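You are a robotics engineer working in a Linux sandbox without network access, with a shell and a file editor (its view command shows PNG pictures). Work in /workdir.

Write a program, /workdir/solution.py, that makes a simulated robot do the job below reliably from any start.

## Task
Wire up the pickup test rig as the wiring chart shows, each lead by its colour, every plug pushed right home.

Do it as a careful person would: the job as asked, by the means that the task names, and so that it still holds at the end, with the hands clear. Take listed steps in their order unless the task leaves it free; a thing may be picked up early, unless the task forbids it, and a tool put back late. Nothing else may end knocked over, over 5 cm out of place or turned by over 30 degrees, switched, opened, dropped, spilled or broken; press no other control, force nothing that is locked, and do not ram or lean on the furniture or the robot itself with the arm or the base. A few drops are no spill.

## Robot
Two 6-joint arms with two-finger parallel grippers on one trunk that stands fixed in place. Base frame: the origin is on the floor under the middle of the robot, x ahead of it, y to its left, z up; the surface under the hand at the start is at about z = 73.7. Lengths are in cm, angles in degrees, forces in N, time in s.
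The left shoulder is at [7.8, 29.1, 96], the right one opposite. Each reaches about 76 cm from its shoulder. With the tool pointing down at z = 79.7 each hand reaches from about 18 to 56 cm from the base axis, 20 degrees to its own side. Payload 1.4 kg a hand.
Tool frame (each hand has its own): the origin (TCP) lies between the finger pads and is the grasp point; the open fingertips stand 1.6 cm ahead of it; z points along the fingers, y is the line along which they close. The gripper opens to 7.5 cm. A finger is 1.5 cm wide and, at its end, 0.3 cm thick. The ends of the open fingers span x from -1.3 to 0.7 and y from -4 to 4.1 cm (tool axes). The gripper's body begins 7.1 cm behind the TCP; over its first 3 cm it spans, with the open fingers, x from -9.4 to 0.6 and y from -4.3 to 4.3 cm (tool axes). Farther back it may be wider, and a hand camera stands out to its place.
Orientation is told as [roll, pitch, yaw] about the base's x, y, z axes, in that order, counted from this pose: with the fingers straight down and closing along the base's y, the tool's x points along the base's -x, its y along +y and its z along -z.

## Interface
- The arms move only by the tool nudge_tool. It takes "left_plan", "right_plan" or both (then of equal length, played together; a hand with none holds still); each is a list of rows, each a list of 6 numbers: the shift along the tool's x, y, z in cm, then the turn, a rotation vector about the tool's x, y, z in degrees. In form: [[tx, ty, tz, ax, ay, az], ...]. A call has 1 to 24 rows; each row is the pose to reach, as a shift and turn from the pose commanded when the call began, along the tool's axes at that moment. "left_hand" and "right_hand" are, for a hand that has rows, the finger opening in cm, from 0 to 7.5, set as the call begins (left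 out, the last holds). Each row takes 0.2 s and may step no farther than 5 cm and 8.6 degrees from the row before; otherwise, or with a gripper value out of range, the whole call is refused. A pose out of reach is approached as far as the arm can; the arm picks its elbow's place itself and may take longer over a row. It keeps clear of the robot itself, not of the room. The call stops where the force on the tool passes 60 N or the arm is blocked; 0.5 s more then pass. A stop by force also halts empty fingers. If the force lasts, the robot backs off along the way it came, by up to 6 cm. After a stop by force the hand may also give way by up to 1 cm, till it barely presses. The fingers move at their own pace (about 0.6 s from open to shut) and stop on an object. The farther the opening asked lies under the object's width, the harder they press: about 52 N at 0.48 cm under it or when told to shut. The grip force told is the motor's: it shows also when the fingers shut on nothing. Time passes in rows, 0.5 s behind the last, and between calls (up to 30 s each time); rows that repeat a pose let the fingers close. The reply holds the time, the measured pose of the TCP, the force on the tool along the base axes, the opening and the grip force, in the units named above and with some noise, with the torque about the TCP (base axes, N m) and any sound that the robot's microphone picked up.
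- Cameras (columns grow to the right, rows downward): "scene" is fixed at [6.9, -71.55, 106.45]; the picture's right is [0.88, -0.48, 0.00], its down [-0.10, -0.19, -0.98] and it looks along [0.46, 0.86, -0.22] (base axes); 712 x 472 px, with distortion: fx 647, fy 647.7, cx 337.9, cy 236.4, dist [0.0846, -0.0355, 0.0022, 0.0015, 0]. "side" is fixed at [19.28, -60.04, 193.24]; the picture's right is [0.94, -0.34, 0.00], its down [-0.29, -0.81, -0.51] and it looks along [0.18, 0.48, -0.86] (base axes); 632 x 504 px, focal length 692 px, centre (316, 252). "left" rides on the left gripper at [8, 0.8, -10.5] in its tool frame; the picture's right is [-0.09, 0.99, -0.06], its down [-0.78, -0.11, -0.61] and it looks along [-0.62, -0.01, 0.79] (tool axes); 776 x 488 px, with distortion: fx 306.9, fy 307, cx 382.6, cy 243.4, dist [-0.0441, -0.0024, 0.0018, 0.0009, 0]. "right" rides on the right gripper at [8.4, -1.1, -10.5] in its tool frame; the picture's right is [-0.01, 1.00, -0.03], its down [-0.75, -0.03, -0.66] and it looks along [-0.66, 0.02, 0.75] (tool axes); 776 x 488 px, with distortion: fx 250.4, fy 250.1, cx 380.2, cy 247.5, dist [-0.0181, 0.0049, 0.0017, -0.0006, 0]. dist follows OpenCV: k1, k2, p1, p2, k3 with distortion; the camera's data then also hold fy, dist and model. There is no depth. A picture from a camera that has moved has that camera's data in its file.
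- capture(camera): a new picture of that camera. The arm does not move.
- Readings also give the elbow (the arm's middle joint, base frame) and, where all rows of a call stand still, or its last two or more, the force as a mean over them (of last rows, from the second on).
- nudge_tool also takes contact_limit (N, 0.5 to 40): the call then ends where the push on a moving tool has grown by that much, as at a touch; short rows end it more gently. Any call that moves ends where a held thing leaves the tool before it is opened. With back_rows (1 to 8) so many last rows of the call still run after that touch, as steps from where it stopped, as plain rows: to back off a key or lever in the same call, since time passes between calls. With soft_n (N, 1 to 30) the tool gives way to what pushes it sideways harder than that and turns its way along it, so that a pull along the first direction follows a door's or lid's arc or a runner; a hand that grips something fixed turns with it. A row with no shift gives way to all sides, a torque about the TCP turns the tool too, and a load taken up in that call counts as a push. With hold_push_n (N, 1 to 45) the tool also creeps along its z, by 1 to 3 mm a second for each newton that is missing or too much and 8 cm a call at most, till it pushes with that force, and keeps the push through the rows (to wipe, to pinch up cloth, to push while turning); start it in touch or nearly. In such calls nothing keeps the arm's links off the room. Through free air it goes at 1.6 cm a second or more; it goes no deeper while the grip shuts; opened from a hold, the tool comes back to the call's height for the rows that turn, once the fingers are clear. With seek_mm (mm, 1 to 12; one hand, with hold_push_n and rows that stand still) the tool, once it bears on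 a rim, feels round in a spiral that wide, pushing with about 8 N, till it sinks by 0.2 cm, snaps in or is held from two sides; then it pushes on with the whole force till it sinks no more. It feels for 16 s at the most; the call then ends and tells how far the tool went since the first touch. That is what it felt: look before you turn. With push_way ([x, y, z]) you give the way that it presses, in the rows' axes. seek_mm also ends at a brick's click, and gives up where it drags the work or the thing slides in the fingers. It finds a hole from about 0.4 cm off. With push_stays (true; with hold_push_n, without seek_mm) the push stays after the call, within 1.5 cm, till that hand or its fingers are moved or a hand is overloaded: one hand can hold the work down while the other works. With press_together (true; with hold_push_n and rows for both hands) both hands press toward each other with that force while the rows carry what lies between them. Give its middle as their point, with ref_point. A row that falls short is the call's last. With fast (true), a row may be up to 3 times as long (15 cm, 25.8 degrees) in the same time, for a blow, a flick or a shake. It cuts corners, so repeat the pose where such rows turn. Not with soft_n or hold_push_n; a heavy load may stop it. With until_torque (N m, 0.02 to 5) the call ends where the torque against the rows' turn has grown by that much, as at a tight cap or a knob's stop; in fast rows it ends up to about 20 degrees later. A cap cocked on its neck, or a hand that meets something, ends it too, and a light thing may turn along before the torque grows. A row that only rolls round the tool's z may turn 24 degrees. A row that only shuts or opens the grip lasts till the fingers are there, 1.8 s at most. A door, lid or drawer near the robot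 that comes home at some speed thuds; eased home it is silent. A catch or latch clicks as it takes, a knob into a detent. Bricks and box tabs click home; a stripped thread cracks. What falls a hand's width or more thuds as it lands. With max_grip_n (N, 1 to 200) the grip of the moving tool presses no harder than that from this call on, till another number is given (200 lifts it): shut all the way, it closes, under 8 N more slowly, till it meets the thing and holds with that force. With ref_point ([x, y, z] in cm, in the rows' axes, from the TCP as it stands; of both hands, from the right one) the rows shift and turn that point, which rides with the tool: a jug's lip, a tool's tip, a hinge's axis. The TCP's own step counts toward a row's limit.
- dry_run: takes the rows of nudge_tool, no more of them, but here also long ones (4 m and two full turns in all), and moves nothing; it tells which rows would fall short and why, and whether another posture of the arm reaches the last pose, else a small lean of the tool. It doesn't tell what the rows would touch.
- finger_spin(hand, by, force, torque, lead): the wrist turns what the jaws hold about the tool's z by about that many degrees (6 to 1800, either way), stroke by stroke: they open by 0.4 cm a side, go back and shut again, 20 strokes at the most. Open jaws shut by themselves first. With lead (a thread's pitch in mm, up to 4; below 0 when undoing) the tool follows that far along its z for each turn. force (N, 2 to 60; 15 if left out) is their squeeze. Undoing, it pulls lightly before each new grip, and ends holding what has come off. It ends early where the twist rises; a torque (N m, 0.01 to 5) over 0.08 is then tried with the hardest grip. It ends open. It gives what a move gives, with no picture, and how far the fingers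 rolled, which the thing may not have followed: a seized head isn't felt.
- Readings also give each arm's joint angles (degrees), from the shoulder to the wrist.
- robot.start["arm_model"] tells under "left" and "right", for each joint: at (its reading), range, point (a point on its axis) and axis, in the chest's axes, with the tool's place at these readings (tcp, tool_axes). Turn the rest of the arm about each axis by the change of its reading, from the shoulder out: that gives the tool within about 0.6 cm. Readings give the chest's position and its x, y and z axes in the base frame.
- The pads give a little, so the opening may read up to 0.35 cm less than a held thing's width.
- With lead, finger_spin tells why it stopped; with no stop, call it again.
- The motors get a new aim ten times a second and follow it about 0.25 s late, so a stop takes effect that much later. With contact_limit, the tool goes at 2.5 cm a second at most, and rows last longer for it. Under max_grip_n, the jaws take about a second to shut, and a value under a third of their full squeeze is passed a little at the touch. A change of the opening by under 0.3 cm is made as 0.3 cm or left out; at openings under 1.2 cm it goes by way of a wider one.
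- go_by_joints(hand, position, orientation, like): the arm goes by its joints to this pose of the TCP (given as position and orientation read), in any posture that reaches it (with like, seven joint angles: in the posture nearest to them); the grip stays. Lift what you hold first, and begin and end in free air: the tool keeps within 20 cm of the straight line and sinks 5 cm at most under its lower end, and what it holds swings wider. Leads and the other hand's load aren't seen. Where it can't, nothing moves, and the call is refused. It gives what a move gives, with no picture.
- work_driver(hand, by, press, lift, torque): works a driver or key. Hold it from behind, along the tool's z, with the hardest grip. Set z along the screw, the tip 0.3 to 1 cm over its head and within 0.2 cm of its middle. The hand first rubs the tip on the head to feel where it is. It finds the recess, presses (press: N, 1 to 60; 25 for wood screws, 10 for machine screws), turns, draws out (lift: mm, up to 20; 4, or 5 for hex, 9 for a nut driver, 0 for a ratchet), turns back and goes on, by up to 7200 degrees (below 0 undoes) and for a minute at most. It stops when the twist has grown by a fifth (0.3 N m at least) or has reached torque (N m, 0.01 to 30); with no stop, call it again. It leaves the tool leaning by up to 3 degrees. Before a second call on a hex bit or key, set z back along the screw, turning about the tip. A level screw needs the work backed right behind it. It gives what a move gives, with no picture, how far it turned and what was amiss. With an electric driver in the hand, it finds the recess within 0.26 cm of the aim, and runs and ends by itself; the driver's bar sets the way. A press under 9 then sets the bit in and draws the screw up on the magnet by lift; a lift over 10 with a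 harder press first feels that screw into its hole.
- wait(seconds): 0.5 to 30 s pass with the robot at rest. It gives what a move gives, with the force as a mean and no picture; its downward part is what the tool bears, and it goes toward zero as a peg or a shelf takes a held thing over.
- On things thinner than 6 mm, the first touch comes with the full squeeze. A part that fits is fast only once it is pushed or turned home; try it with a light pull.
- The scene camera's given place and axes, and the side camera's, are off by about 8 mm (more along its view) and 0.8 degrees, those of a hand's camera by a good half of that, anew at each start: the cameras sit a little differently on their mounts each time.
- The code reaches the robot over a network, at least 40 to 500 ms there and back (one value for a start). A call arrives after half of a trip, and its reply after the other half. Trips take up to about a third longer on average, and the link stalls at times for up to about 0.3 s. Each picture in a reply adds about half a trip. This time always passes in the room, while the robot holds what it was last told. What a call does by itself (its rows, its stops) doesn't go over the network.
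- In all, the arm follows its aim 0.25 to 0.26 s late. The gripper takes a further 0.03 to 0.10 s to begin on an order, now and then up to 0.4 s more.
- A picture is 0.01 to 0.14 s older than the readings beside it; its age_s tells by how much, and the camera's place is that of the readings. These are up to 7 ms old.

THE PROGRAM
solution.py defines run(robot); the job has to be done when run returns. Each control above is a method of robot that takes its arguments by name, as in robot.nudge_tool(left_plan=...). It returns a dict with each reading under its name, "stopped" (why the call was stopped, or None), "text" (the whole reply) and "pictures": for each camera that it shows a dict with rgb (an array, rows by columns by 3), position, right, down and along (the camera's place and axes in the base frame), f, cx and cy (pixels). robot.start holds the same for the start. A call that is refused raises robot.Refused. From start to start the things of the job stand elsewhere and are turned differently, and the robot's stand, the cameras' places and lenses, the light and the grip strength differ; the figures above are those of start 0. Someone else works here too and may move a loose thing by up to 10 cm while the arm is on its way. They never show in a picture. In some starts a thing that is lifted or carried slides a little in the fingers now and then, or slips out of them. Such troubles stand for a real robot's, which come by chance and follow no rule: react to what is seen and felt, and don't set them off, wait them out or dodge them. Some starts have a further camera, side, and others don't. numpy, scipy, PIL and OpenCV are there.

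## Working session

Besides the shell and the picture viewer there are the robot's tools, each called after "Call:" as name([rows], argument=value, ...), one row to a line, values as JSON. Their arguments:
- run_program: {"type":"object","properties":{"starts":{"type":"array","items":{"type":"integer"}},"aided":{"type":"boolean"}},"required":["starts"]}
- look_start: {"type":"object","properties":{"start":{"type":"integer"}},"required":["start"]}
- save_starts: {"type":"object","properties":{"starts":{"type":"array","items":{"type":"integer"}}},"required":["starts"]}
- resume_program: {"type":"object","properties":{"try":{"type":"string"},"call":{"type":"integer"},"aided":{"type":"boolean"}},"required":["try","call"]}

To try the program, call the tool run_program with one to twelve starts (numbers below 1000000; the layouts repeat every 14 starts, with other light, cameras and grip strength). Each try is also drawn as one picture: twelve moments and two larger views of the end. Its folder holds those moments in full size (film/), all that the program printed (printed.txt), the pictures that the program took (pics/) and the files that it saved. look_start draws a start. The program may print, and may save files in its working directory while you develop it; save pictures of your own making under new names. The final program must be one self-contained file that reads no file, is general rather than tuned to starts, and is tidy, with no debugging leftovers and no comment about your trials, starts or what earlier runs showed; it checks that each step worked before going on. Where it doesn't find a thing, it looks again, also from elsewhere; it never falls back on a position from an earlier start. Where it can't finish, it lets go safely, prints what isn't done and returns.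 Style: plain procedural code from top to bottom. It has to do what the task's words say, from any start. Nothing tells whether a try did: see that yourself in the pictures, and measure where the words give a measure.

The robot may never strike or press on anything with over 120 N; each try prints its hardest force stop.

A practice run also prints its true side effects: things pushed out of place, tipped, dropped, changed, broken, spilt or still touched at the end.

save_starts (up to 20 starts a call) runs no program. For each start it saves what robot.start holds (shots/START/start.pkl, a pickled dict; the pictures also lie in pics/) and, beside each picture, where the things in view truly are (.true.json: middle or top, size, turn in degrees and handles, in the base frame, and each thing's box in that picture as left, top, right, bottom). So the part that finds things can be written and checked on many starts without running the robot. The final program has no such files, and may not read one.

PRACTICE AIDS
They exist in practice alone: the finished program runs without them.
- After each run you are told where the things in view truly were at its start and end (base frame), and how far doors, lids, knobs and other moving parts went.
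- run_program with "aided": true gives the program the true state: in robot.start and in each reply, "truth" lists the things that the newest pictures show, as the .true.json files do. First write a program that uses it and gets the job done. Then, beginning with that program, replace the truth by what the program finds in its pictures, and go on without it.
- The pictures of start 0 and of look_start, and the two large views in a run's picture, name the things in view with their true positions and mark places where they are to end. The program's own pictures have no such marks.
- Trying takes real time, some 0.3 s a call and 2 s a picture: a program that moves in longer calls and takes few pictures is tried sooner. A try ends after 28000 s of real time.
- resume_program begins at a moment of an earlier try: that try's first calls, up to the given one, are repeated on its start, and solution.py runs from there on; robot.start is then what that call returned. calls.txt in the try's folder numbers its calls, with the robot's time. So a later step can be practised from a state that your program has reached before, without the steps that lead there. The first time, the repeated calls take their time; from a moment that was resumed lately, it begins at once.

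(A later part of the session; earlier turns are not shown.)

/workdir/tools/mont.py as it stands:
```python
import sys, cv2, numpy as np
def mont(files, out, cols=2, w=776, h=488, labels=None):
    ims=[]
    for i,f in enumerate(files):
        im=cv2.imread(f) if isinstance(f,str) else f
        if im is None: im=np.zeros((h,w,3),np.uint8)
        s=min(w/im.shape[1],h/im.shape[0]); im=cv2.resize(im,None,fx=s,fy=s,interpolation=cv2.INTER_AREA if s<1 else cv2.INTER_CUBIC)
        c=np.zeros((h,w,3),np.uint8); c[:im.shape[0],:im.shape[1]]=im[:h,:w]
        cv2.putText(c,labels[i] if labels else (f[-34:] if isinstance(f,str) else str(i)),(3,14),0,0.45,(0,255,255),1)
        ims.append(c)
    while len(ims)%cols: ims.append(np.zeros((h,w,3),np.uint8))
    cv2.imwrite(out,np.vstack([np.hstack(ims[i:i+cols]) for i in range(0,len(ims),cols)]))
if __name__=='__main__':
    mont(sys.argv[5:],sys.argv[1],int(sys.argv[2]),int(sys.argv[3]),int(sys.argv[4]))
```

```bash
cd /workdir && cat src/50_travel.py src/60_grasp.py
```

```text
# ---------------------------------------------------------------- getting about

def box_distance(points, low, high):
    beyond = np.maximum(np.asarray(low) - points, points - np.asarray(high))
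    return np.linalg.norm(np.maximum(beyond, 0), axis=-1) + np.minimum(beyond.max(-1), 0)


def clearance(rig, arm, joints, opening):
    """Least gap between the hand with its load and the boxes, the fitted plugs, the chart or the trunk."""
    outline = np.array([[0.5, 0.3, 1.6], [-0.5, 0.3, 1.6]]), np.array([[0.6, 2.9, -5], [-8, 2.6, -6.5]])
    finger = np.linspace(*outline, 6).reshape(-1, 3) + [0, opening / 2, 0]
    half = np.vstack([finger, [[-9.4, 4.5, -7.1], [0.6, 4.5, -7.1]]])
    balls = np.vstack([arm["mount"][:3, 3], arm["wrist"], half, half * [1, -1, 1], *arm["load"]])
    radii = np.r_[2.8, 5.0, np.zeros(len(balls) - 2)]
    balls = apply(true_pose(arm, joints), balls)
    local = apply(np.linalg.inv(rig["pose"]), balls)
    y = dict(zip(SOCKETS, rig["sockets"][:, 1]))
    boxes = [([0, y["PHONES"] - 5, -9], [30, y["BRIDGE"] + 4, 3]), ([1, y["NECK"] - 3, -9], [30, y["BRIDGE"] + 3, 4.6]),
             ([0, y["PHONES"] - 5, -9], [30, y["INPUT"] + 4, 7]), ([17, -45, -9], [60, 35, 40])]
    boxes += [([-5.5, y[socket] - 0.7, -2], [0, y[socket] + 0.7, 0.7]) for socket in rig["plugged"]]
    gaps = [box_distance(local, *box) for box in boxes]
    gaps.append(box_distance(balls, [-30, -42, 83], [13, 42, 89]))
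    gaps.append(box_distance(np.abs(balls), [0, 25, 83], [11.5, 35, 101]))
    return (np.min(gaps, 0) - radii).min()


def in_range(arm, joints, spare=3):
    low, high = arm["limits"]
    return joints[2] > np.radians(22 + spare) and np.minimum(joints - low, high - joints).min() > np.radians(spare)


def reachable(rig, arm, pose, opening, spare=3, gap=0.4):
    joints = joints_for(arm, pose)
    return in_range(arm, joints, spare) and clearance(rig, arm, joints, opening) > gap


def robot_agrees(arm, waypoints):
    stops = [arm["aim"], *waypoints]
    path = [joints for a, b in zip(stops, stops[1:]) for joints in np.linspace(a, b, 1 + 24 // len(waypoints))[1:]]
    try:
        reply = arm["robot"].dry_run(**{arm["name"] + "_plan": rows_between(arm, arm["aim"], path)})
    except arm["robot"].Refused:
        return False
    if "fall short" in reply["text"]: print("  DRY", reply["text"][:300])  #D
    return "fall short" not in reply["text"]


def raised(rig, arm, joints, height):
    pose = true_pose(arm, joints)
    return joints_for(arm, shifted(pose, UP * max(rig["bench"] + height - apply(pose, TOE)[2], 0)))


def routes(rig, arm, goal, opening):
    """Lists of waypoints to a goal that keep the hand clear, the most direct first."""
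    middle = (arm["aim"] + goal) / 2
    over = arm["base"] * [1, 1, 0] + heading(middle[0]) * 27 + UP * (rig["bench"] + CARRY + 3)
    detour = joints_for(arm, hand_pose(over, middle[0] - middle[5], 0, TOE))
    least = min(0.8, *(clearance(rig, arm, joints, opening) for joints in (arm["aim"], goal))) - 0.1
    for height, via in ((CARRY, []), (CARRY + 4, []), (CARRY, [detour]), (CARRY + 9, []), (0, []), (0, [detour])):
        stops = [arm["aim"], raised(rig, arm, arm["aim"], height), *via, raised(rig, arm, goal, height), goal]
        level = [raised(rig, arm, joints, height) for a, b in zip(stops[1:-2], stops[2:-1]) for joints in np.linspace(a, b, 4)[:-1]]
        stops = [stops[0], *level, *stops[-2:]]
        path = [joints for a, b in zip(stops, stops[1:]) for joints in np.linspace(a, b, 5)[1:]]
        if all(in_range(arm, joints, 0) for joints in stops[1:]) and all(
                clearance(rig, arm, joints, opening) > least for joints in path):
            yield stops[1:]


def park(rig, arm):
    if not arm["parked"]:
        rest = hand_pose(np.array([24, 46 * arm["side"], rig["bench"] + 24]), 0.5 * arm["side"])
        arm["parked"] = go_to(rig, arm, rest)
    return arm["parked"]


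def go_to(rig, arm, pose, opening=None, beyond=()):
    """Take the hand to a pose by a clear way, provided that it could go on to the poses beyond."""
    goal = joints_for(arm, pose)
    if not in_range(arm, goal, 0):
        return False
    for route in routes(rig, arm, goal, max(opening or 0, arm["opening"])):
        if robot_agrees(arm, route + [joints_for(arm, later) for later in beyond]):
            return move(arm, route + [goal], opening)
    print("  NO ROUTE", arm["name"], pose[:3, 3])  #D
    return False


def travel(rig, arm, pose, opening=None, beyond=()):
    park(rig, arm["other"])
    return go_to(rig, arm, pose, opening, beyond)


def line(arm, pose, shift, count):
    return [joints_for(arm, shifted(pose, np.asarray(shift) * part)) for part in np.linspace(0, 1, count + 1)[1:]]


def rise(arm, height, opening=None):
    return move(arm, line(arm, true_pose(arm, arm["aim"]), UP * height, 4), opening)


# ---------------------------------------------------------------- looking round

def note_bench(rig, flat):
    """Enter in the bench map what a flattened picture shows from fairly straight above."""
    row, column = ((flat["grid"][0, 0, :2] - MAP_CORNER) / CELL).round().astype(int)
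    window = rig["clutter"][row:row + len(flat["seen"]), column:column + len(flat["seen"])]
    fresh = flat["seen"] & (flat["sights"][..., 2] < -0.6)
    if window.shape == fresh.shape:
        window[fresh] = (sum(flat["maps"].values()) > 0.5)[fresh]


def view_of(rig, arm, spot, distance=14, turn=0.0):
    """Picture of a spot on the bench from as straight above as the arm allows."""
    place = np.r_[spot[:2], rig["bench"]]
    outward = np.arctan2(*(place - arm["base"])[1::-1])
    for tilt in (-15, -25, -5, 5, 15, 25):
        pose = hand_pose(place, outward / 2 + turn, tilt, (-1.5, 0, distance))
        if reachable(rig, arm, pose, 7.5, gap=1.0) and travel(rig, arm, pose, 7.5):
            return look(arm)
    return None


def nearest_arm(rig, place):
    return min(rig["arms"], key=lambda arm: np.linalg.norm(place[:2] - arm["base"][:2]))


def scan(rig, view, colours):
    """Bring the bench map and the list of loose plugs up to date from a picture."""
    flat = flatten(view, rig)
    note_bench(rig, flat)
    view["arm"]["bench_colour"] = flat["typical"]
    plugs = [dict(plug, flat=flat) for colour in colours for plug in find_plugs(flat, colour)]
    for plug in plugs: DEBUG("seen", plug)  #D
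    return plugs


def find_rig(rig, arm, views):
    """Look for the row of sockets from well back, and from elsewhere where it isn't seen."""
    for y, height, tilt in ((14, 16, 38), (6, 19, 36), (24, 17, 40), (10, 15, 30)):
        pose = hand_pose(np.array([32, y * arm["side"], rig["bench"] + height]), 0, tilt)
        if travel(rig, arm, pose, 7.5):
            view = look(arm)
            if find_sockets(view, rig, 10 if views else 35) >= 6:
                calibrate(rig, views + [view])
                print("rig look", arm["name"], len(view["holes"]), view["misfit"], rig["fit"][:4])  #D
                if view["misfit"] < 2:
                    views.append(view)
                    return True
    return False


def socket_view(rig, arm, pose, views):
    if not (reachable(rig, arm, pose, 1.2, gap=1.5) and travel(rig, arm, pose, 1.2)):
        return None
    view = look(arm)
    if not find_sockets(view, rig, 3):
        return None
    calibrate(rig, views + [view])
    print("  view", len(view["holes"]), round(view["misfit"], 2), end="")  #D
    if view["misfit"] > 2:
        calibrate(rig, views)
        return None
    views.append(view)
    return view


def survey(rig, arm, views):
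    """See the bench and the rig with one hand's camera, and learn that arm's errors on the way."""
    side, overviews = arm["side"], []
    for x, y in ((22, 12), (22, 38), (32, 30), (32, 12), (26, 24), (28, 44)):
        view = view_of(rig, arm, np.array([x, side * y]), 17)
        overviews += [view] if view else []
        if len(overviews) >= 4 and calibrate_mount(arm, overviews):
            break
    else:
        return False
    if not find_rig(rig, arm, views):
        return False
    middle = np.clip(apply(np.linalg.inv(rig["pose"]), arm["base"])[1] - 10 * side, -24, 20)
    for x, y, z, yaw, tilt in ((-13, 12, 8, -35, 28), (-10, 8, 3, -60, 35), (-18, 0, 2, 0, 35), (-7, 0, 3, 0, 5),
                               (-10, -8, 3, 60, 35), (-13, -12, 6, 30, 15)):
        place = apply(rig["pose"], [x, middle + y * side, z])
        socket_view(rig, arm, hand_pose(place, rig["yaw"] + np.radians(yaw * side), tilt), views)
    for socket in [socket for socket in SOCKETS if any(socket in row for row in WIRING)][::-side]:
        if socket not in rig["faces"] and (side < 0 or nearest_arm(rig, socket_place(rig, socket)) is arm):
            for shift in ((-5.5, 0, 0), (-7.5, 0, 1), (-9, 2, 2), (-9, -2, 2)):
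                pose = hand_pose(socket_place(rig, socket, shift), rig["yaw"], PLUG_TILT, TOE)
                view = socket_view(rig, arm, pose, views)
                if view:
                    learn_face(rig, socket, view)
                    rig["faces"][socket]["arm"] = arm
                    break
    rig["loose"] = distinct(rig["loose"] + [dict(plug, flat=None) for view in overviews for plug in scan(rig, view, PLUGS)])
    return True


def search(rig, colour, count, turn):
    """Look for the loose plugs of a colour, first where they were last seen, then all over the bench."""
    last = [plug["place"] for plug in rig["loose"] if plug["colour"] == colour][:count]
    hint = last[0] if last else socket_place(rig, "C", (-15, 0, 0))
    sweep = [apply(rig["pose"], [x, y, 0]) for x in (-9, -25) for y in range(-48, 50, 16)]
    spots = last + sorted(sweep, key=lambda spot: np.linalg.norm(spot - hint))
    found, doubts = [], []
    while spots and len(found) < count:
        spot = spots.pop(0)
        view = view_of(rig, nearest_arm(rig, spot), np.maximum(spot[:2], [19, -99]), turn=turn)
        for plug in scan(rig, view, [colour]) if view else []:
            if plug["score"] > 0.5 and np.linalg.norm((plug["place"] - plug["flat"]["eye"])[:2]) < 18:
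                found = distinct(found + [plug])
            elif not any(np.linalg.norm(plug["place"] - other["place"]) < 1.5 for other in found):
                if not any(np.linalg.norm(plug["place"] - other["place"]) < 3 for other in doubts):
                    spots.insert(0, plug["place"])
                doubts.append(plug)
        if found and len(spots) <= len(sweep):
            break
    found = (found or [plug for plug in distinct(doubts) if plug["score"] > 0.25])[:count]
    rig["loose"] = found + [plug for plug in rig["loose"] if plug["colour"] != colour]
    return found


# ---------------------------------------------------------------- taking hold of plugs

def grip_pose(rig, plug, grip, height=0.0):
    """Tool pose for a grip on a lying plug, the fingertips a height above the bench."""
    place = along_plug(plug, grip["along"]) + heading(plug["yaw"] + np.pi / 2) * grip["aside"]
    place[2] = rig["bench"] + height + grip["opening"] / 2 * abs(np.sin(np.radians(grip["roll"])))
    toe = TOE * [np.clip(grip["tilt"] / 15, -1, 1), 0, 1]
    return hand_pose(place, plug["yaw"] + np.pi * grip["reversed"], grip["tilt"], toe, grip["roll"])


def grip_possible(rig, arm, plug, grip, spare=3):
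    return (reachable(rig, arm, grip_pose(rig, plug, grip), grip["opening"], spare, spare / 8)
            and reachable(rig, arm, grip_pose(rig, plug, grip, HOVER), LOOK_OPENING, spare, spare / 8))


def fit_fingers(plug, grip, slides):
    """Choose where the fingers go down beside a plug, and tell how much else is in their way."""
    flat, shape = plug["flat"], PLUGS[plug["colour"]]
    aside, along = np.meshgrid(np.arange(-3, 3.01, CELL), np.arange(-4, 5.01, CELL))
    axis = heading(plug["yaw"])
    ground = plug["place"] + along[..., None] * axis + aside[..., None] * heading(plug["yaw"] + np.pi / 2)
    cells = ((ground - flat["grid"][0, 0]) / CELL)[..., 1::-1]
    sights, origin = unit(sample(flat["sights"], cells) + 1e-9), plug["place"] - flat["eye"]
    itself = cover(sights, origin, axis, -shape["half"] - 0.2, shape["half"] + 0.2, shape["radius"] + 0.2, 0.05)
    itself += cover(sights, origin, axis, -9, shape["half"] + shape["pin"] + 0.2, 0.5, 0.05)
    others = sample(sum(flat["maps"][colour] for colour in PLUGS) * flat["seen"], cells)
    others = ramp(others, 0.4, 0.8) * (itself == 0) * CELL ** 2
    across = others[(np.abs(aside) < shape["radius"] + 0.5) & (along > -shape["half"] - 0.5)
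                    & (along < shape["half"] + shape["pin"])].sum()
    choices = []
    for slide in slides:
        strip = others * (np.abs(along - grip["along"] - slide) < 1.0)
        sides = [min((strip[(side * aside > 0) & (side * aside < gap + 0.1)].sum()
                      + 0.3 * strip[np.abs(side * aside - gap - 0.3) < 0.2].sum()
                      + 0.1 * (shape["radius"] + 0.7 - gap), gap)
                     for gap in shape["radius"] + np.array([0.7, 0.55, 0.4, 0.3])) for side in (1, -1)]
        (left_cost, left), (right_cost, right) = sides
        choices.append(dict(grip, along=grip["along"] + slide, aside=(left - right) / 2, opening=left + right,
                            crowding=left_cost + right_cost + 0.05 * abs(slide), across=across))
    return min(choices, key=lambda choice: choice["crowding"])


def make_grip(colour, tilt, reverse=0, roll=0, final=False):
    shape = PLUGS[colour]
    return {"tilt": tilt, "reversed": reverse, "roll": roll, "final": final, "aside": 0.0,
            "along": shape["hold"] if final else 0.0, "opening": 2 * shape["radius"] + 1.4,
            "slides": [0.0] if final else [0.0, -0.4, 0.4, -0.8, 0.8, -1.2, 1.2]}


def touch_down(rig, arm, pose):
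    """Lower the fingertips from just above a pose until the bench stops them."""
    above = joints_for(arm, shifted(pose, UP * 2.2))
    if not move(arm, dither(above)):
        return False
    lag = above - arm["joints"]
    descent = joints_for(arm, pose) - above
    lead = lag + np.abs(DEAD_BAND) * np.clip(descent / np.radians(0.4), -1, 1)
    if not move(arm, [joints + lead for joints in line(arm, shifted(pose, UP * 2.2), -UP * 1.8, 5)]):
        return False
    for depth in np.arange(0.1, 2.2, 0.5):
        before = true_pose(arm, arm["joints"])[2, 3]
        if not move(arm, [joints_for(arm, shifted(pose, -UP * depth)) + lead], stride=0.3):
            return False
        print("    down %.1f" % depth, true_pose(arm, arm["joints"])[:3, 3] - pose[:3, 3], arm["force"])  #D
        if depth > 0.5 and before - true_pose(arm, arm["joints"])[2, 3] < 0.22:
            return True
    return False


def set_fingers(arm, opening):
    return move(arm, [arm["aim"]] * 3, opening)


def holding(arm, colour):
    return arm["opening"] > 2 * PLUGS[colour]["radius"] - 0.4


def pick(rig, arm, plug, grip):
    """Look at a plug again from close by, then shut the fingers on it. Gives the grip as made, or None."""
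    colour = plug["colour"]
    for _ in range(3):
        if not travel(rig, arm, grip_pose(rig, plug, grip, HOVER), LOOK_OPENING, [grip_pose(rig, plug, grip)]):
            return None
        seen = [other for other in scan(rig, look(arm), [colour])
                if other["score"] > 0.2 and abs(wrap(other["yaw"] - plug["yaw"])) < 0.6]
        expected = plug["place"]
        plug = min(seen, key=lambda other: np.linalg.norm(other["place"] - expected), default=None)
        if plug is None or np.linalg.norm(plug["place"] - expected) > 3 or not grip_possible(rig, arm, plug, grip, 0.5):
            print("  lost at hover")  #D
            return None
        if np.linalg.norm(plug["place"] - expected) < 1.2:
            break
    grip = fit_fingers(plug, grip, grip["slides"])
    DEBUG("grip", grip, plug, arm)  #D
    pose = grip_pose(rig, plug, grip)
    if move(arm, [arm["aim"]], grip["opening"]) and touch_down(rig, arm, pose) and set_fingers(arm, 0):
        print("  width", arm["opening"])  #D
        if holding(arm, colour):
            shape = PLUGS[colour]
            back = np.linalg.inv(true_pose(arm, arm["joints"]))
            arm["load"] = [apply(back, along_plug(plug, shape["half"] + shape["pin"]))]
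            return dict(grip, aside=0.0, plug=plug)
    let_go(arm, grip["opening"])
    return None


def let_go(arm, opening):
    arm["load"] = []
    set_fingers(arm, max(opening, arm["opening"] + 0.4))
    rise(arm, HOVER)


def lay_down(rig, arm, spot, grip):
    """Carry the held plug to a spot, set it on the bench and let go."""
    pose = grip_pose(rig, spot, dict(grip, opening=arm["opening"]))
    done = travel(rig, arm, shifted(pose, UP * HOVER)) and holding(arm, spot["colour"])
    if done:
        move(arm, line(arm, shifted(pose, UP * HOVER), -UP * (HOVER + 0.4), 6))
    elif holding(arm, spot["colour"]):
        here = true_pose(arm, arm["aim"])
        move(arm, line(arm, here, UP * (pose[2, 3] - here[2, 3]), 8))
    let_go(arm, arm["opening"] + 1.0)
    return done


# ---------------------------------------------------------------- planning

def clutter_map(rig, width):
    return cv2.blur(rig["clutter"], (round(width / CELL),) * 2)


def map_value(field, places):
    return sample(field, np.atleast_2d((places[..., :2] - MAP_CORNER) / CELL)[..., ::-1])


def can_plug_from(rig, arm, plug, bulky, spare=3):
    """Whether a lying plug can be taken in the tilted grip, in which the camera skims the bench."""
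    grip = make_grip(plug["colour"], PLUG_TILT, final=True)
    camera = (grip_pose(rig, plug, grip) @ arm["mount"])[:3, 3]
    return map_value(bulky, camera)[0] < 0.5 and grip_possible(rig, arm, plug, grip, spare)


def resting_spots(rig, plug, socket, anchor):
    """Places and headings at which to lay a plug on its way to a socket, the best first."""
    shape, goal = PLUGS[plug["colour"]], socket_place(rig, socket, (-14, 0, 0))
    x, y, yaw = (values.ravel() for values in np.meshgrid(
        np.arange(22, 50, 1.5), np.arange(-45, 52, 1.5), np.radians(np.arange(-150, 151, 15))))
    places = np.stack([x, y, np.full_like(x, goal[2])], -1)
    ways = np.stack([np.cos(yaw), np.sin(yaw), 0 * yaw], -1)
    body = places[:, None] + ways[:, None] * np.linspace(-shape["half"] - 2, shape["half"] + shape["pin"], 6)[:, None]
    cost = 150 * map_value(clutter_map(rig, 4), body).mean(1) + 40 * map_value(clutter_map(rig, 7), body).mean(1)
    cost += 0.3 * np.linalg.norm(places - goal, axis=1) + 1.5 * np.abs(yaw) + 1.5 * np.abs(wrap(yaw - plug["yaw"]))
    cost -= 0.6 * np.clip(((places - plug["place"]) * ways).sum(1), -8, 8)
    allowed = apply(np.linalg.inv(rig["pose"]), body)[..., 0].max(1) < -7
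    allowed &= np.linalg.norm((places - plug["place"])[:, :2], axis=1) > 3
    if anchor:
        root = socket_place(rig, anchor, (-4, 0, 0))
        span = np.linalg.norm(socket_place(rig, anchor) - socket_place(rig, socket))
        allowed &= np.linalg.norm(body[:, 0] - root, axis=1) < max(20, span + 5, np.linalg.norm(plug["place"] - root) - 8)
    order = [index for index in np.argsort(cost) if allowed[index]][:6000]
    return [{"colour": plug["colour"], "place": places[index], "yaw": yaw[index], "cost": cost[index], "score": 1}
            for index in order]


def plain_grips(rig, arm, plug):
    """For each way round, the most upright grip that an arm can make on a lying plug."""
    for reverse in (0, 1):
        grips = (make_grip(plug["colour"], tilt, reverse, roll) for roll in (0, 20, -20) for tilt in (0, 15, -15, 25, -28))
        yield from [grip for grip in grips if grip_possible(rig, arm, plug, grip)][:1]


def plan_shift(rig, plug, socket, anchor, bulky):
    """The cheapest way to lay a plug where the arm that serves the socket can take it better."""
    server, plans = rig["faces"][socket]["arm"], []
    spots = resting_spots(rig, plug, socket, anchor)
    for arm in rig["arms"]:
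        for grip in plain_grips(rig, arm, plug):
            awkward = 0.15 * abs(grip["tilt"]) + 0.5 * abs(grip["roll"]) + 3 * (arm is not server)
            stopgap = True
            for spot in spots:
                if not grip_possible(rig, arm, spot, grip, 5):
                    continue
                if can_plug_from(rig, server, spot, bulky, 14):
                    plans.append((spot["cost"] + awkward, arm, grip, spot))
                    break
                if stopgap and any(grip_possible(rig, server, spot, make_grip(plug["colour"], 0, way), 10) for way in (0, 1)):
                    plans.append((spot["cost"] + awkward + 30, arm, grip, spot))
                    stopgap = False
    return plans


def plan_step(rig, plugs, sockets, anchor, fussy):
    """All next steps for a lead, the best first: plug an end in, or lay it down better."""
    bulky = cv2.dilate((clutter_map(rig, 3) > 0.75).astype(np.float32), np.ones((round(9 / CELL),) * 2))
    steps = []
    for plug in plugs:
        grip = make_grip(plug["colour"], PLUG_TILT, final=True)
        room = fit_fingers(plug, grip, grip["slides"])
        print("  room %.2f %.2f" % (room["crowding"], room["across"]))  #D
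        for socket in sockets:
            arm = rig["faces"][socket]["arm"]
            if can_plug_from(rig, arm, plug, bulky) and not (fussy and room["crowding"] + room["across"] > 0.2):
                cost = np.linalg.norm(plug["place"] - socket_place(rig, socket)) + 50 * room["crowding"]
                steps.append({"cost": cost, "plug": plug, "arm": arm, "grip": grip, "socket": socket})
    for plug in [] if steps else plugs:
        socket = min(sockets, key=lambda socket: np.linalg.norm(plug["place"] - socket_place(rig, socket)))
        for cost, arm, grip, spot in plan_shift(rig, plug, socket, anchor, bulky):
            room = fit_fingers(plug, grip, grip["slides"])
            cost += 30 * (room["crowding"] + room["across"])
            steps.append({"cost": cost, "plug": plug, "arm": arm, "grip": grip, "spot": spot})
    return sorted(steps, key=lambda step: step["cost"])
```

```bash
cd /workdir && cat src/70_insert.py tools/dev.py tools/build.py tools/lib.py
```

```text
# ---------------------------------------------------------------- plugging in

def pin_frame(arm, grip):
    """Frame at the tip of a plug just gripped on the bench, x along the pin, told in the tool's frame."""
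    plug, shape = grip["plug"], PLUGS[grip["plug"]["colour"]]
    pose = true_pose(arm, arm["joints"])
    up = unit(pose[2, :3] * [1, 0, 1])
    ahead = np.cross([0, 1, 0], up)
    reach = (apply(np.linalg.inv(pose), along_plug(plug, shape["half"] + shape["pin"])) - TOE) @ ahead
    return frame(np.array([ahead, [0, 1, 0], up]).T, TOE + up * shape["radius"] + ahead * reach)


def pin_pose(rig, socket, pin, shift):
    """Tool pose that holds the pin square to the rig, its tip at a shift from the socket's mouth."""
    return frame(rig["pose"][:3, :3], socket_place(rig, socket, shift)) @ np.linalg.inv(pin)


def pin_seen(rig, arm, socket, pin):
    """Where the pin's tip is from the socket's mouth, by a new picture."""
    view = look(arm)
    camera = locate_camera(rig, socket, view)
    if camera is None:
        return None
    tip = (camera @ np.linalg.inv(arm["mount"]) @ pin)[:3, 3] - rig["sockets"][SOCKETS.index(socket)]
    DEBUG("tip", rig, socket, tip, view, pin)  #D
    return tip


def pin_felt(rig, arm, socket, pin):
    """Where the pin's tip is from the socket's mouth, by the joints."""
    return (np.linalg.inv(rig["pose"]) @ true_pose(arm, arm["joints"]) @ pin)[:3, 3] - rig["sockets"][SOCKETS.index(socket)]


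def pushing(rig, arm, pose, force):
    """The aim at which the soft joints hold a pose while pushing squarely at the rig."""
    joints = joints_for(arm, pose)
    levers = np.array([true_pose(arm, joints + step)[:3, 3] - pose[:3, 3] for step in np.eye(6) * 1e-4]) / 1e-2
    return joints + levers @ rig["pose"][:3, 0] * force / STIFFNESS


def line_up(rig, arm, socket, pin, aim, target):
    """Bring the pin to just before the socket, always by the same run-up, so that friction repeats itself."""
    for attempt in range(5):
        start = pin_pose(rig, socket, pin, aim + [-STANDOFF - RUN_UP, 0, 0])
        if not move(arm, dither(joints_for(arm, start)) + line(arm, start, rig["pose"][:3, 0] * RUN_UP, 10)):
            return None
        tip = pin_seen(rig, arm, socket, pin)
        if tip is None:
            return None
        miss = tip - target + [STANDOFF, 0, 0]
        if np.linalg.norm(miss[1:]) < 0.06 + 0.02 * attempt:
            break
        aim -= miss * (1 if attempt < 2 else 0.6)
    aim[0] -= miss[0]
    return tip


def press(rig, arm, socket, pin, aim, depths, forces, count):
    path = [pushing(rig, arm, pin_pose(rig, socket, pin, aim + [depth, 0, 0]), force)
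            for depth, force in zip(np.linspace(*depths, count + 1)[1:], np.linspace(*forces, count + 1)[1:])]
    return move(arm, path, pressing=True)


def push_home(rig, arm, socket, colour, pin, aim, tip):
    """Feel whether the pin enters, and if so push harder until it snaps home."""
    length = PLUGS[colour]["pin"]
    error = tip - pin_felt(rig, arm, socket, pin)
    depth, force, snapped = 0.5, 0.0, False
    fine = press(rig, arm, socket, pin, aim, (-STANDOFF, depth), (0, 0), 9)
    while fine and force < MAX_PUSH and not snapped:
        reached = (pin_felt(rig, arm, socket, pin) + error)[0] - FLEX * force
        DEBUG("push", rig, socket, force, reached, pin_felt(rig, arm, socket, pin) + error, arm)  #D
        if force >= 14 and reached < 0.4:
            break
        further = np.clip(reached + 0.6, depth, length)
        harder = force + (1.5 if further > depth + 0.25 else 3.5)
        fine = press(rig, arm, socket, pin, aim, (depth, further), (force, harder), 4)
        depth, force, snapped = further, harder, "snap" in arm["text"]
    if fine and snapped:
        fine = press(rig, arm, socket, pin, aim, (depth, length), (force, force + 3), 3)
        depth, force = length, force + 3
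    if fine:
        press(rig, arm, socket, pin, aim, (depth, depth), (force, 0), 3 + int(force / 4))
    tip = pin_seen(rig, arm, socket, pin)
    return snapped


def plug_in(rig, arm, socket, grip):
    """Carry the plug just gripped to a socket and push it home. Lays it down again where that fails."""
    colour = grip["plug"]["colour"]
    pin = pin_frame(arm, grip)
    DEBUG("held", rig, arm, look(arm), pin, colour)  #D
    aim = np.zeros(3)
    if travel(rig, arm, pin_pose(rig, socket, pin, (-STANDOFF - RUN_UP, 0, 0))) and holding(arm, colour):
        tip = pin_seen(rig, arm, socket, pin)
        if tip is not None:
            aim = pin_felt(rig, arm, socket, pin) - tip
        for y, z in SEARCH_PATTERN:
            tip = line_up(rig, arm, socket, pin, aim, np.array([0, y, z]))
            if tip is None or not holding(arm, colour):
                break
            if push_home(rig, arm, socket, colour, pin, aim, tip):
                arm["load"] = []
                set_fingers(arm, arm["opening"] + 1.3)
                look(arm)  #D
                move(arm, line(arm, true_pose(arm, arm["aim"]), UP * 5 - rig["pose"][:3, 0] * 2.5, 5))
                rig["plugged"][socket] = colour
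                return True
        move(arm, line(arm, true_pose(arm, arm["aim"]), -rig["pose"][:3, 0] * 4, 5))
    spot = {"colour": colour, "place": socket_place(rig, socket, (-14, 0, 0)), "yaw": rig["yaw"], "score": 1}
    rig["loose"].insert(0, spot)
    lay_down(rig, arm, spot, grip)
    return False


# ---------------------------------------------------------------- the job

def wire_lead(rig, colour, ends):
    shifts = 0
    for attempt in range(14):
        sockets = [socket for socket in ends if socket not in rig["plugged"]]
        if not sockets:
            return
        anchor = next((socket for socket in ends if socket in rig["plugged"]), None)
        DEBUG("step", rig, colour, attempt)  #D
        plugs = search(rig, colour, len(sockets), 0.0)
        steps = plan_step(rig, plugs, sockets, anchor, shifts < 4)
        if not steps:
            print("  no plan", len(plugs))  #D
            return
        step = steps[0]
        DEBUG("plan", step)  #D
        grip = pick(rig, step["arm"], step["plug"], step["grip"])
        if grip is None:
            continue
        rig["loose"] = [plug for plug in rig["loose"] if plug is not step["plug"]]
        if "spot" in step:
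            rig["loose"].insert(0, step["spot"])
            lay_down(rig, step["arm"], step["spot"], grip)
            shifts += 1
        elif plug_in(rig, step["arm"], step["socket"], grip):
            print("PLUGGED", colour, step["socket"])  #D
            shifts = 0


def run(robot):
    left, right = make_arm(robot, "left"), make_arm(robot, "right")
    left["other"], right["other"] = right, left
    guess = np.array([50, 0, BENCH_GUESS + SOCKET_HEIGHT])
    rig = {"arms": [left, right], "pose": frame(np.eye(3), guess), "yaw": 0.0, "bench": BENCH_GUESS,
           "sockets": socket_places(SOCKET_GAPS), "fit": np.r_[guess, np.zeros(12)],
           "faces": {}, "plugged": {}, "loose": [], "clutter": np.full(MAP_SIZE, 0.1, np.float32)}
    views = []
    if RESUME: rig = DEBUG("resume", robot)  #D
    if not RESUME and not all(survey(rig, arm, views) for arm in rig["arms"]):
        print("Nothing is wired: the rig's sockets were not found.")
        return
    for colour, *ends in WIRING:
        wire_lead(rig, colour, ends)
    for arm in rig["arms"]:
        park(rig, arm)
    DEBUG("end", rig)  #D


# ---- development harness
import pickle as _pk, time as _tm, traceback as _tb
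np.set_printoptions(suppress=True, linewidth=200, precision=2)
class _Log:
    def __init__(s, robot):
        s.r = robot; s.Refused = robot.Refused; s.start = robot.start; s.log = [('start', {}, s.strip(robot.start))]; s.last = robot.start
        s.truth = robot.start.get('truth', [])
    def __getstate__(s): return {}
    def strip(s, r):
        r = dict(r); r['pictures'] = {c: {k: (cv2.imencode('.png', v)[1] if k == 'rgb' else v) for k, v in p.items()} for c, p in r.get('pictures', {}).items() if c in ('left', 'right')}; return r
    def call(s, n, kw):
        r = getattr(s.r, n)(**kw); s.log.append((n, kw, s.strip(r))); s.last = r
        if 'truth' in r: s.truth = r['truth']
        return r
    def nudge_tool(s, **kw): return s.call('nudge_tool', kw)
    def capture(s, **kw): return s.call('capture', kw)
    def dry_run(s, **kw): return s.call('dry_run', kw)
    def wait(s, **kw): return s.call('wait', kw)
_run = run
def run(robot):
    global ROBOT
    ROBOT = _Log(robot); t = _tm.time()
    try: _run(ROBOT)
    finally:
        _pk.dump(ROBOT.log, open('log.pkl', 'wb')); print('real %.0f s, cpu %.0f s, calls %d' % (_tm.time() - t, _tm.process_time(), len(ROBOT.log)))
def _true(colour, near):
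    T = [t for t in ROBOT.truth if t['name'] == colour + ' jack plug']
    if not T: return ''
    t = min(T, key=lambda t: np.linalg.norm(np.array(t['centre']) - near)); return 'TRUE %s %.0f %.0f' % (t['centre'], t['yaw'] + 90, t['tilt'])
_cur = {}
def DEBUG(what, *a):
    n = len(ROBOT.log) - 1 + (RESUME[1] if RESUME else 0)
    if what == 'seen': print('  seen', a[0]['colour'], a[0]['place'], '%.0f s%.2f' % (np.degrees(a[0]['yaw']), a[0]['score']), '#%d' % n)
    if what == 'grip': print('  grip', {k: round(float(v), 2) for k, v in a[0].items() if np.isscalar(v)}, _true(a[1]['colour'], a[1]['place']))
    if what == 'plan':
        s = a[0]; print(' plan', s['arm']['name'], s['plug']['place'], 'tilt', s['grip']['tilt'], 'rev', s['grip']['reversed'], '->', s.get('socket') or (s['spot']['place'][:2], round(np.degrees(s['spot']['yaw']))), 'cost %.0f' % s['cost'], 'cpu %.0f' % _tm.process_time())
    if what == 'held': _cur['c'] = a[4]; print('  held #%d' % n, a[3][:3, 3], _true(a[4], true_pose(a[1], a[1]['joints'])[:3, 3])); ROBOT.log[-1][1]['note'] = ('held', a[4], a[3])
    if what == 'tip': print('   tip', a[2], a[3].get('agree'), '#%d' % n, _true(_cur['c'], socket_place(a[0], a[1], (-3, 0, 0)))); ROBOT.log[-1][1]['note'] = ('tip', _cur['c'], a[4], a[1], a[2])
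    if what == 'push': print('    push %.0f reached %.2f' % a[2:4], a[4], a[5]['force'], a[5]['opening'], _true(_cur['c'], socket_place(a[0], a[1], (-2, 0, 0))))
    if what in ('step', 'end'):
        print('\n== %s' % what, a[1:], '#%d' % n, 't', [r[2]['time_s'] for r in ROBOT.log if 'time_s' in r[2]][-1], 'cpu %.0f' % _tm.process_time())
        rig = dict(a[0], loose=[dict(p, flat=None) for p in a[0]['loose']])
        import gzip
        faces = rig['faces']; rig['faces'] = {k: f['arm']['name'] for k, f in faces.items()}
        if 'f' not in _cur: _cur['f'] = 1; _pk.dump({k: dict(f, arm=None) for k, f in faces.items()}, gzip.open('faces.pkz', 'wb', 1))
        _pk.dump(rig, gzip.open('state%04d.pkz' % n, 'wb', 1))
    if what == 'resume':
        import gzip
        rig = _pk.load(gzip.open('/workdir/runs/%s/state%04d.pkz' % RESUME)); faces = _pk.load(gzip.open('/workdir/runs/%s/faces.pkz' % RESUME[0]))
        for arm in rig['arms']: arm['robot'] = a[0]
        rig['faces'] = {k: dict(faces[k], arm=rig['arms'][nm == 'right']) for k, nm in rig['faces'].items()}
        return rig
import sys,glob,re
s=''.join(open(f).read() for f in sorted(glob.glob('/workdir/src/[0-9]*.py')))
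if sys.argv[1:]==['final']:
    s=''.join(l for l in s.splitlines(True) if not l.rstrip().endswith('#D')).replace('not RESUME and ','')
else:
    s+=open('/workdir/tools/dev.py').read()+'RESUME = %r\n'%((sys.argv[1],int(sys.argv[2])) if len(sys.argv)>2 else None,)
    if len(sys.argv) in(2,4): s+=open(sys.argv[-1]).read()
open('/workdir/solution.py','w').write(s);compile(s,'solution.py','exec');print(len(s.splitlines()),'lines')
import pickle,sys,glob,cv2,numpy as np
sys.path.insert(0,'/workdir/tools')
from mont import mont
np.set_printoptions(suppress=True,linewidth=200,precision=2)
for _f in sorted(glob.glob('/workdir/src/[0-9]*.py')): exec(compile(open(_f).read(),_f,'exec'))
def dec(r):
    r=dict(r);r['pictures']={c:dict(p,rgb=cv2.imdecode(p['rgb'],1)) for c,p in r.get('pictures',{}).items()};return r
def load(run): return pickle.load(open(f'/workdir/runs/{run}/log.pkl','rb'))
def shots_of(L):
    out=[];last=L[0][2]
    for i,(n,kw,r) in enumerate(L):
        if n=='nudge_tool': last=r
        if n=='capture': out.append(dict(i=i,name=kw['camera'],rgb=dec(r)['pictures'][kw['camera']]['rgb'],reply=last,truth=r.get('truth')))
    return out
def show(ims,cols,w,h,labels=None,out='a'): mont([np.ascontiguousarray(i[...,::-1]) if i.ndim==3 else cv2.cvtColor(i,cv2.COLOR_GRAY2BGR) for i in ims],f'/workdir/view/{out}.png',cols,w,h,labels)
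class Fake:
    def __init__(s,L): s.start=dec(L[0][2])
```

```bash
cd /workdir && python3 tools/build.py && (git init -q . 2>/dev/null; printf 'runs\nshots\nview\nstart*\n*.pkl\n' > .gitignore; git add src tools .gitignore 2>/dev/null; git -c user.name=a -c user.email=a@b commit -qm first; echo ok)
```

```text
1263 lines
okbash: git: command not found
```

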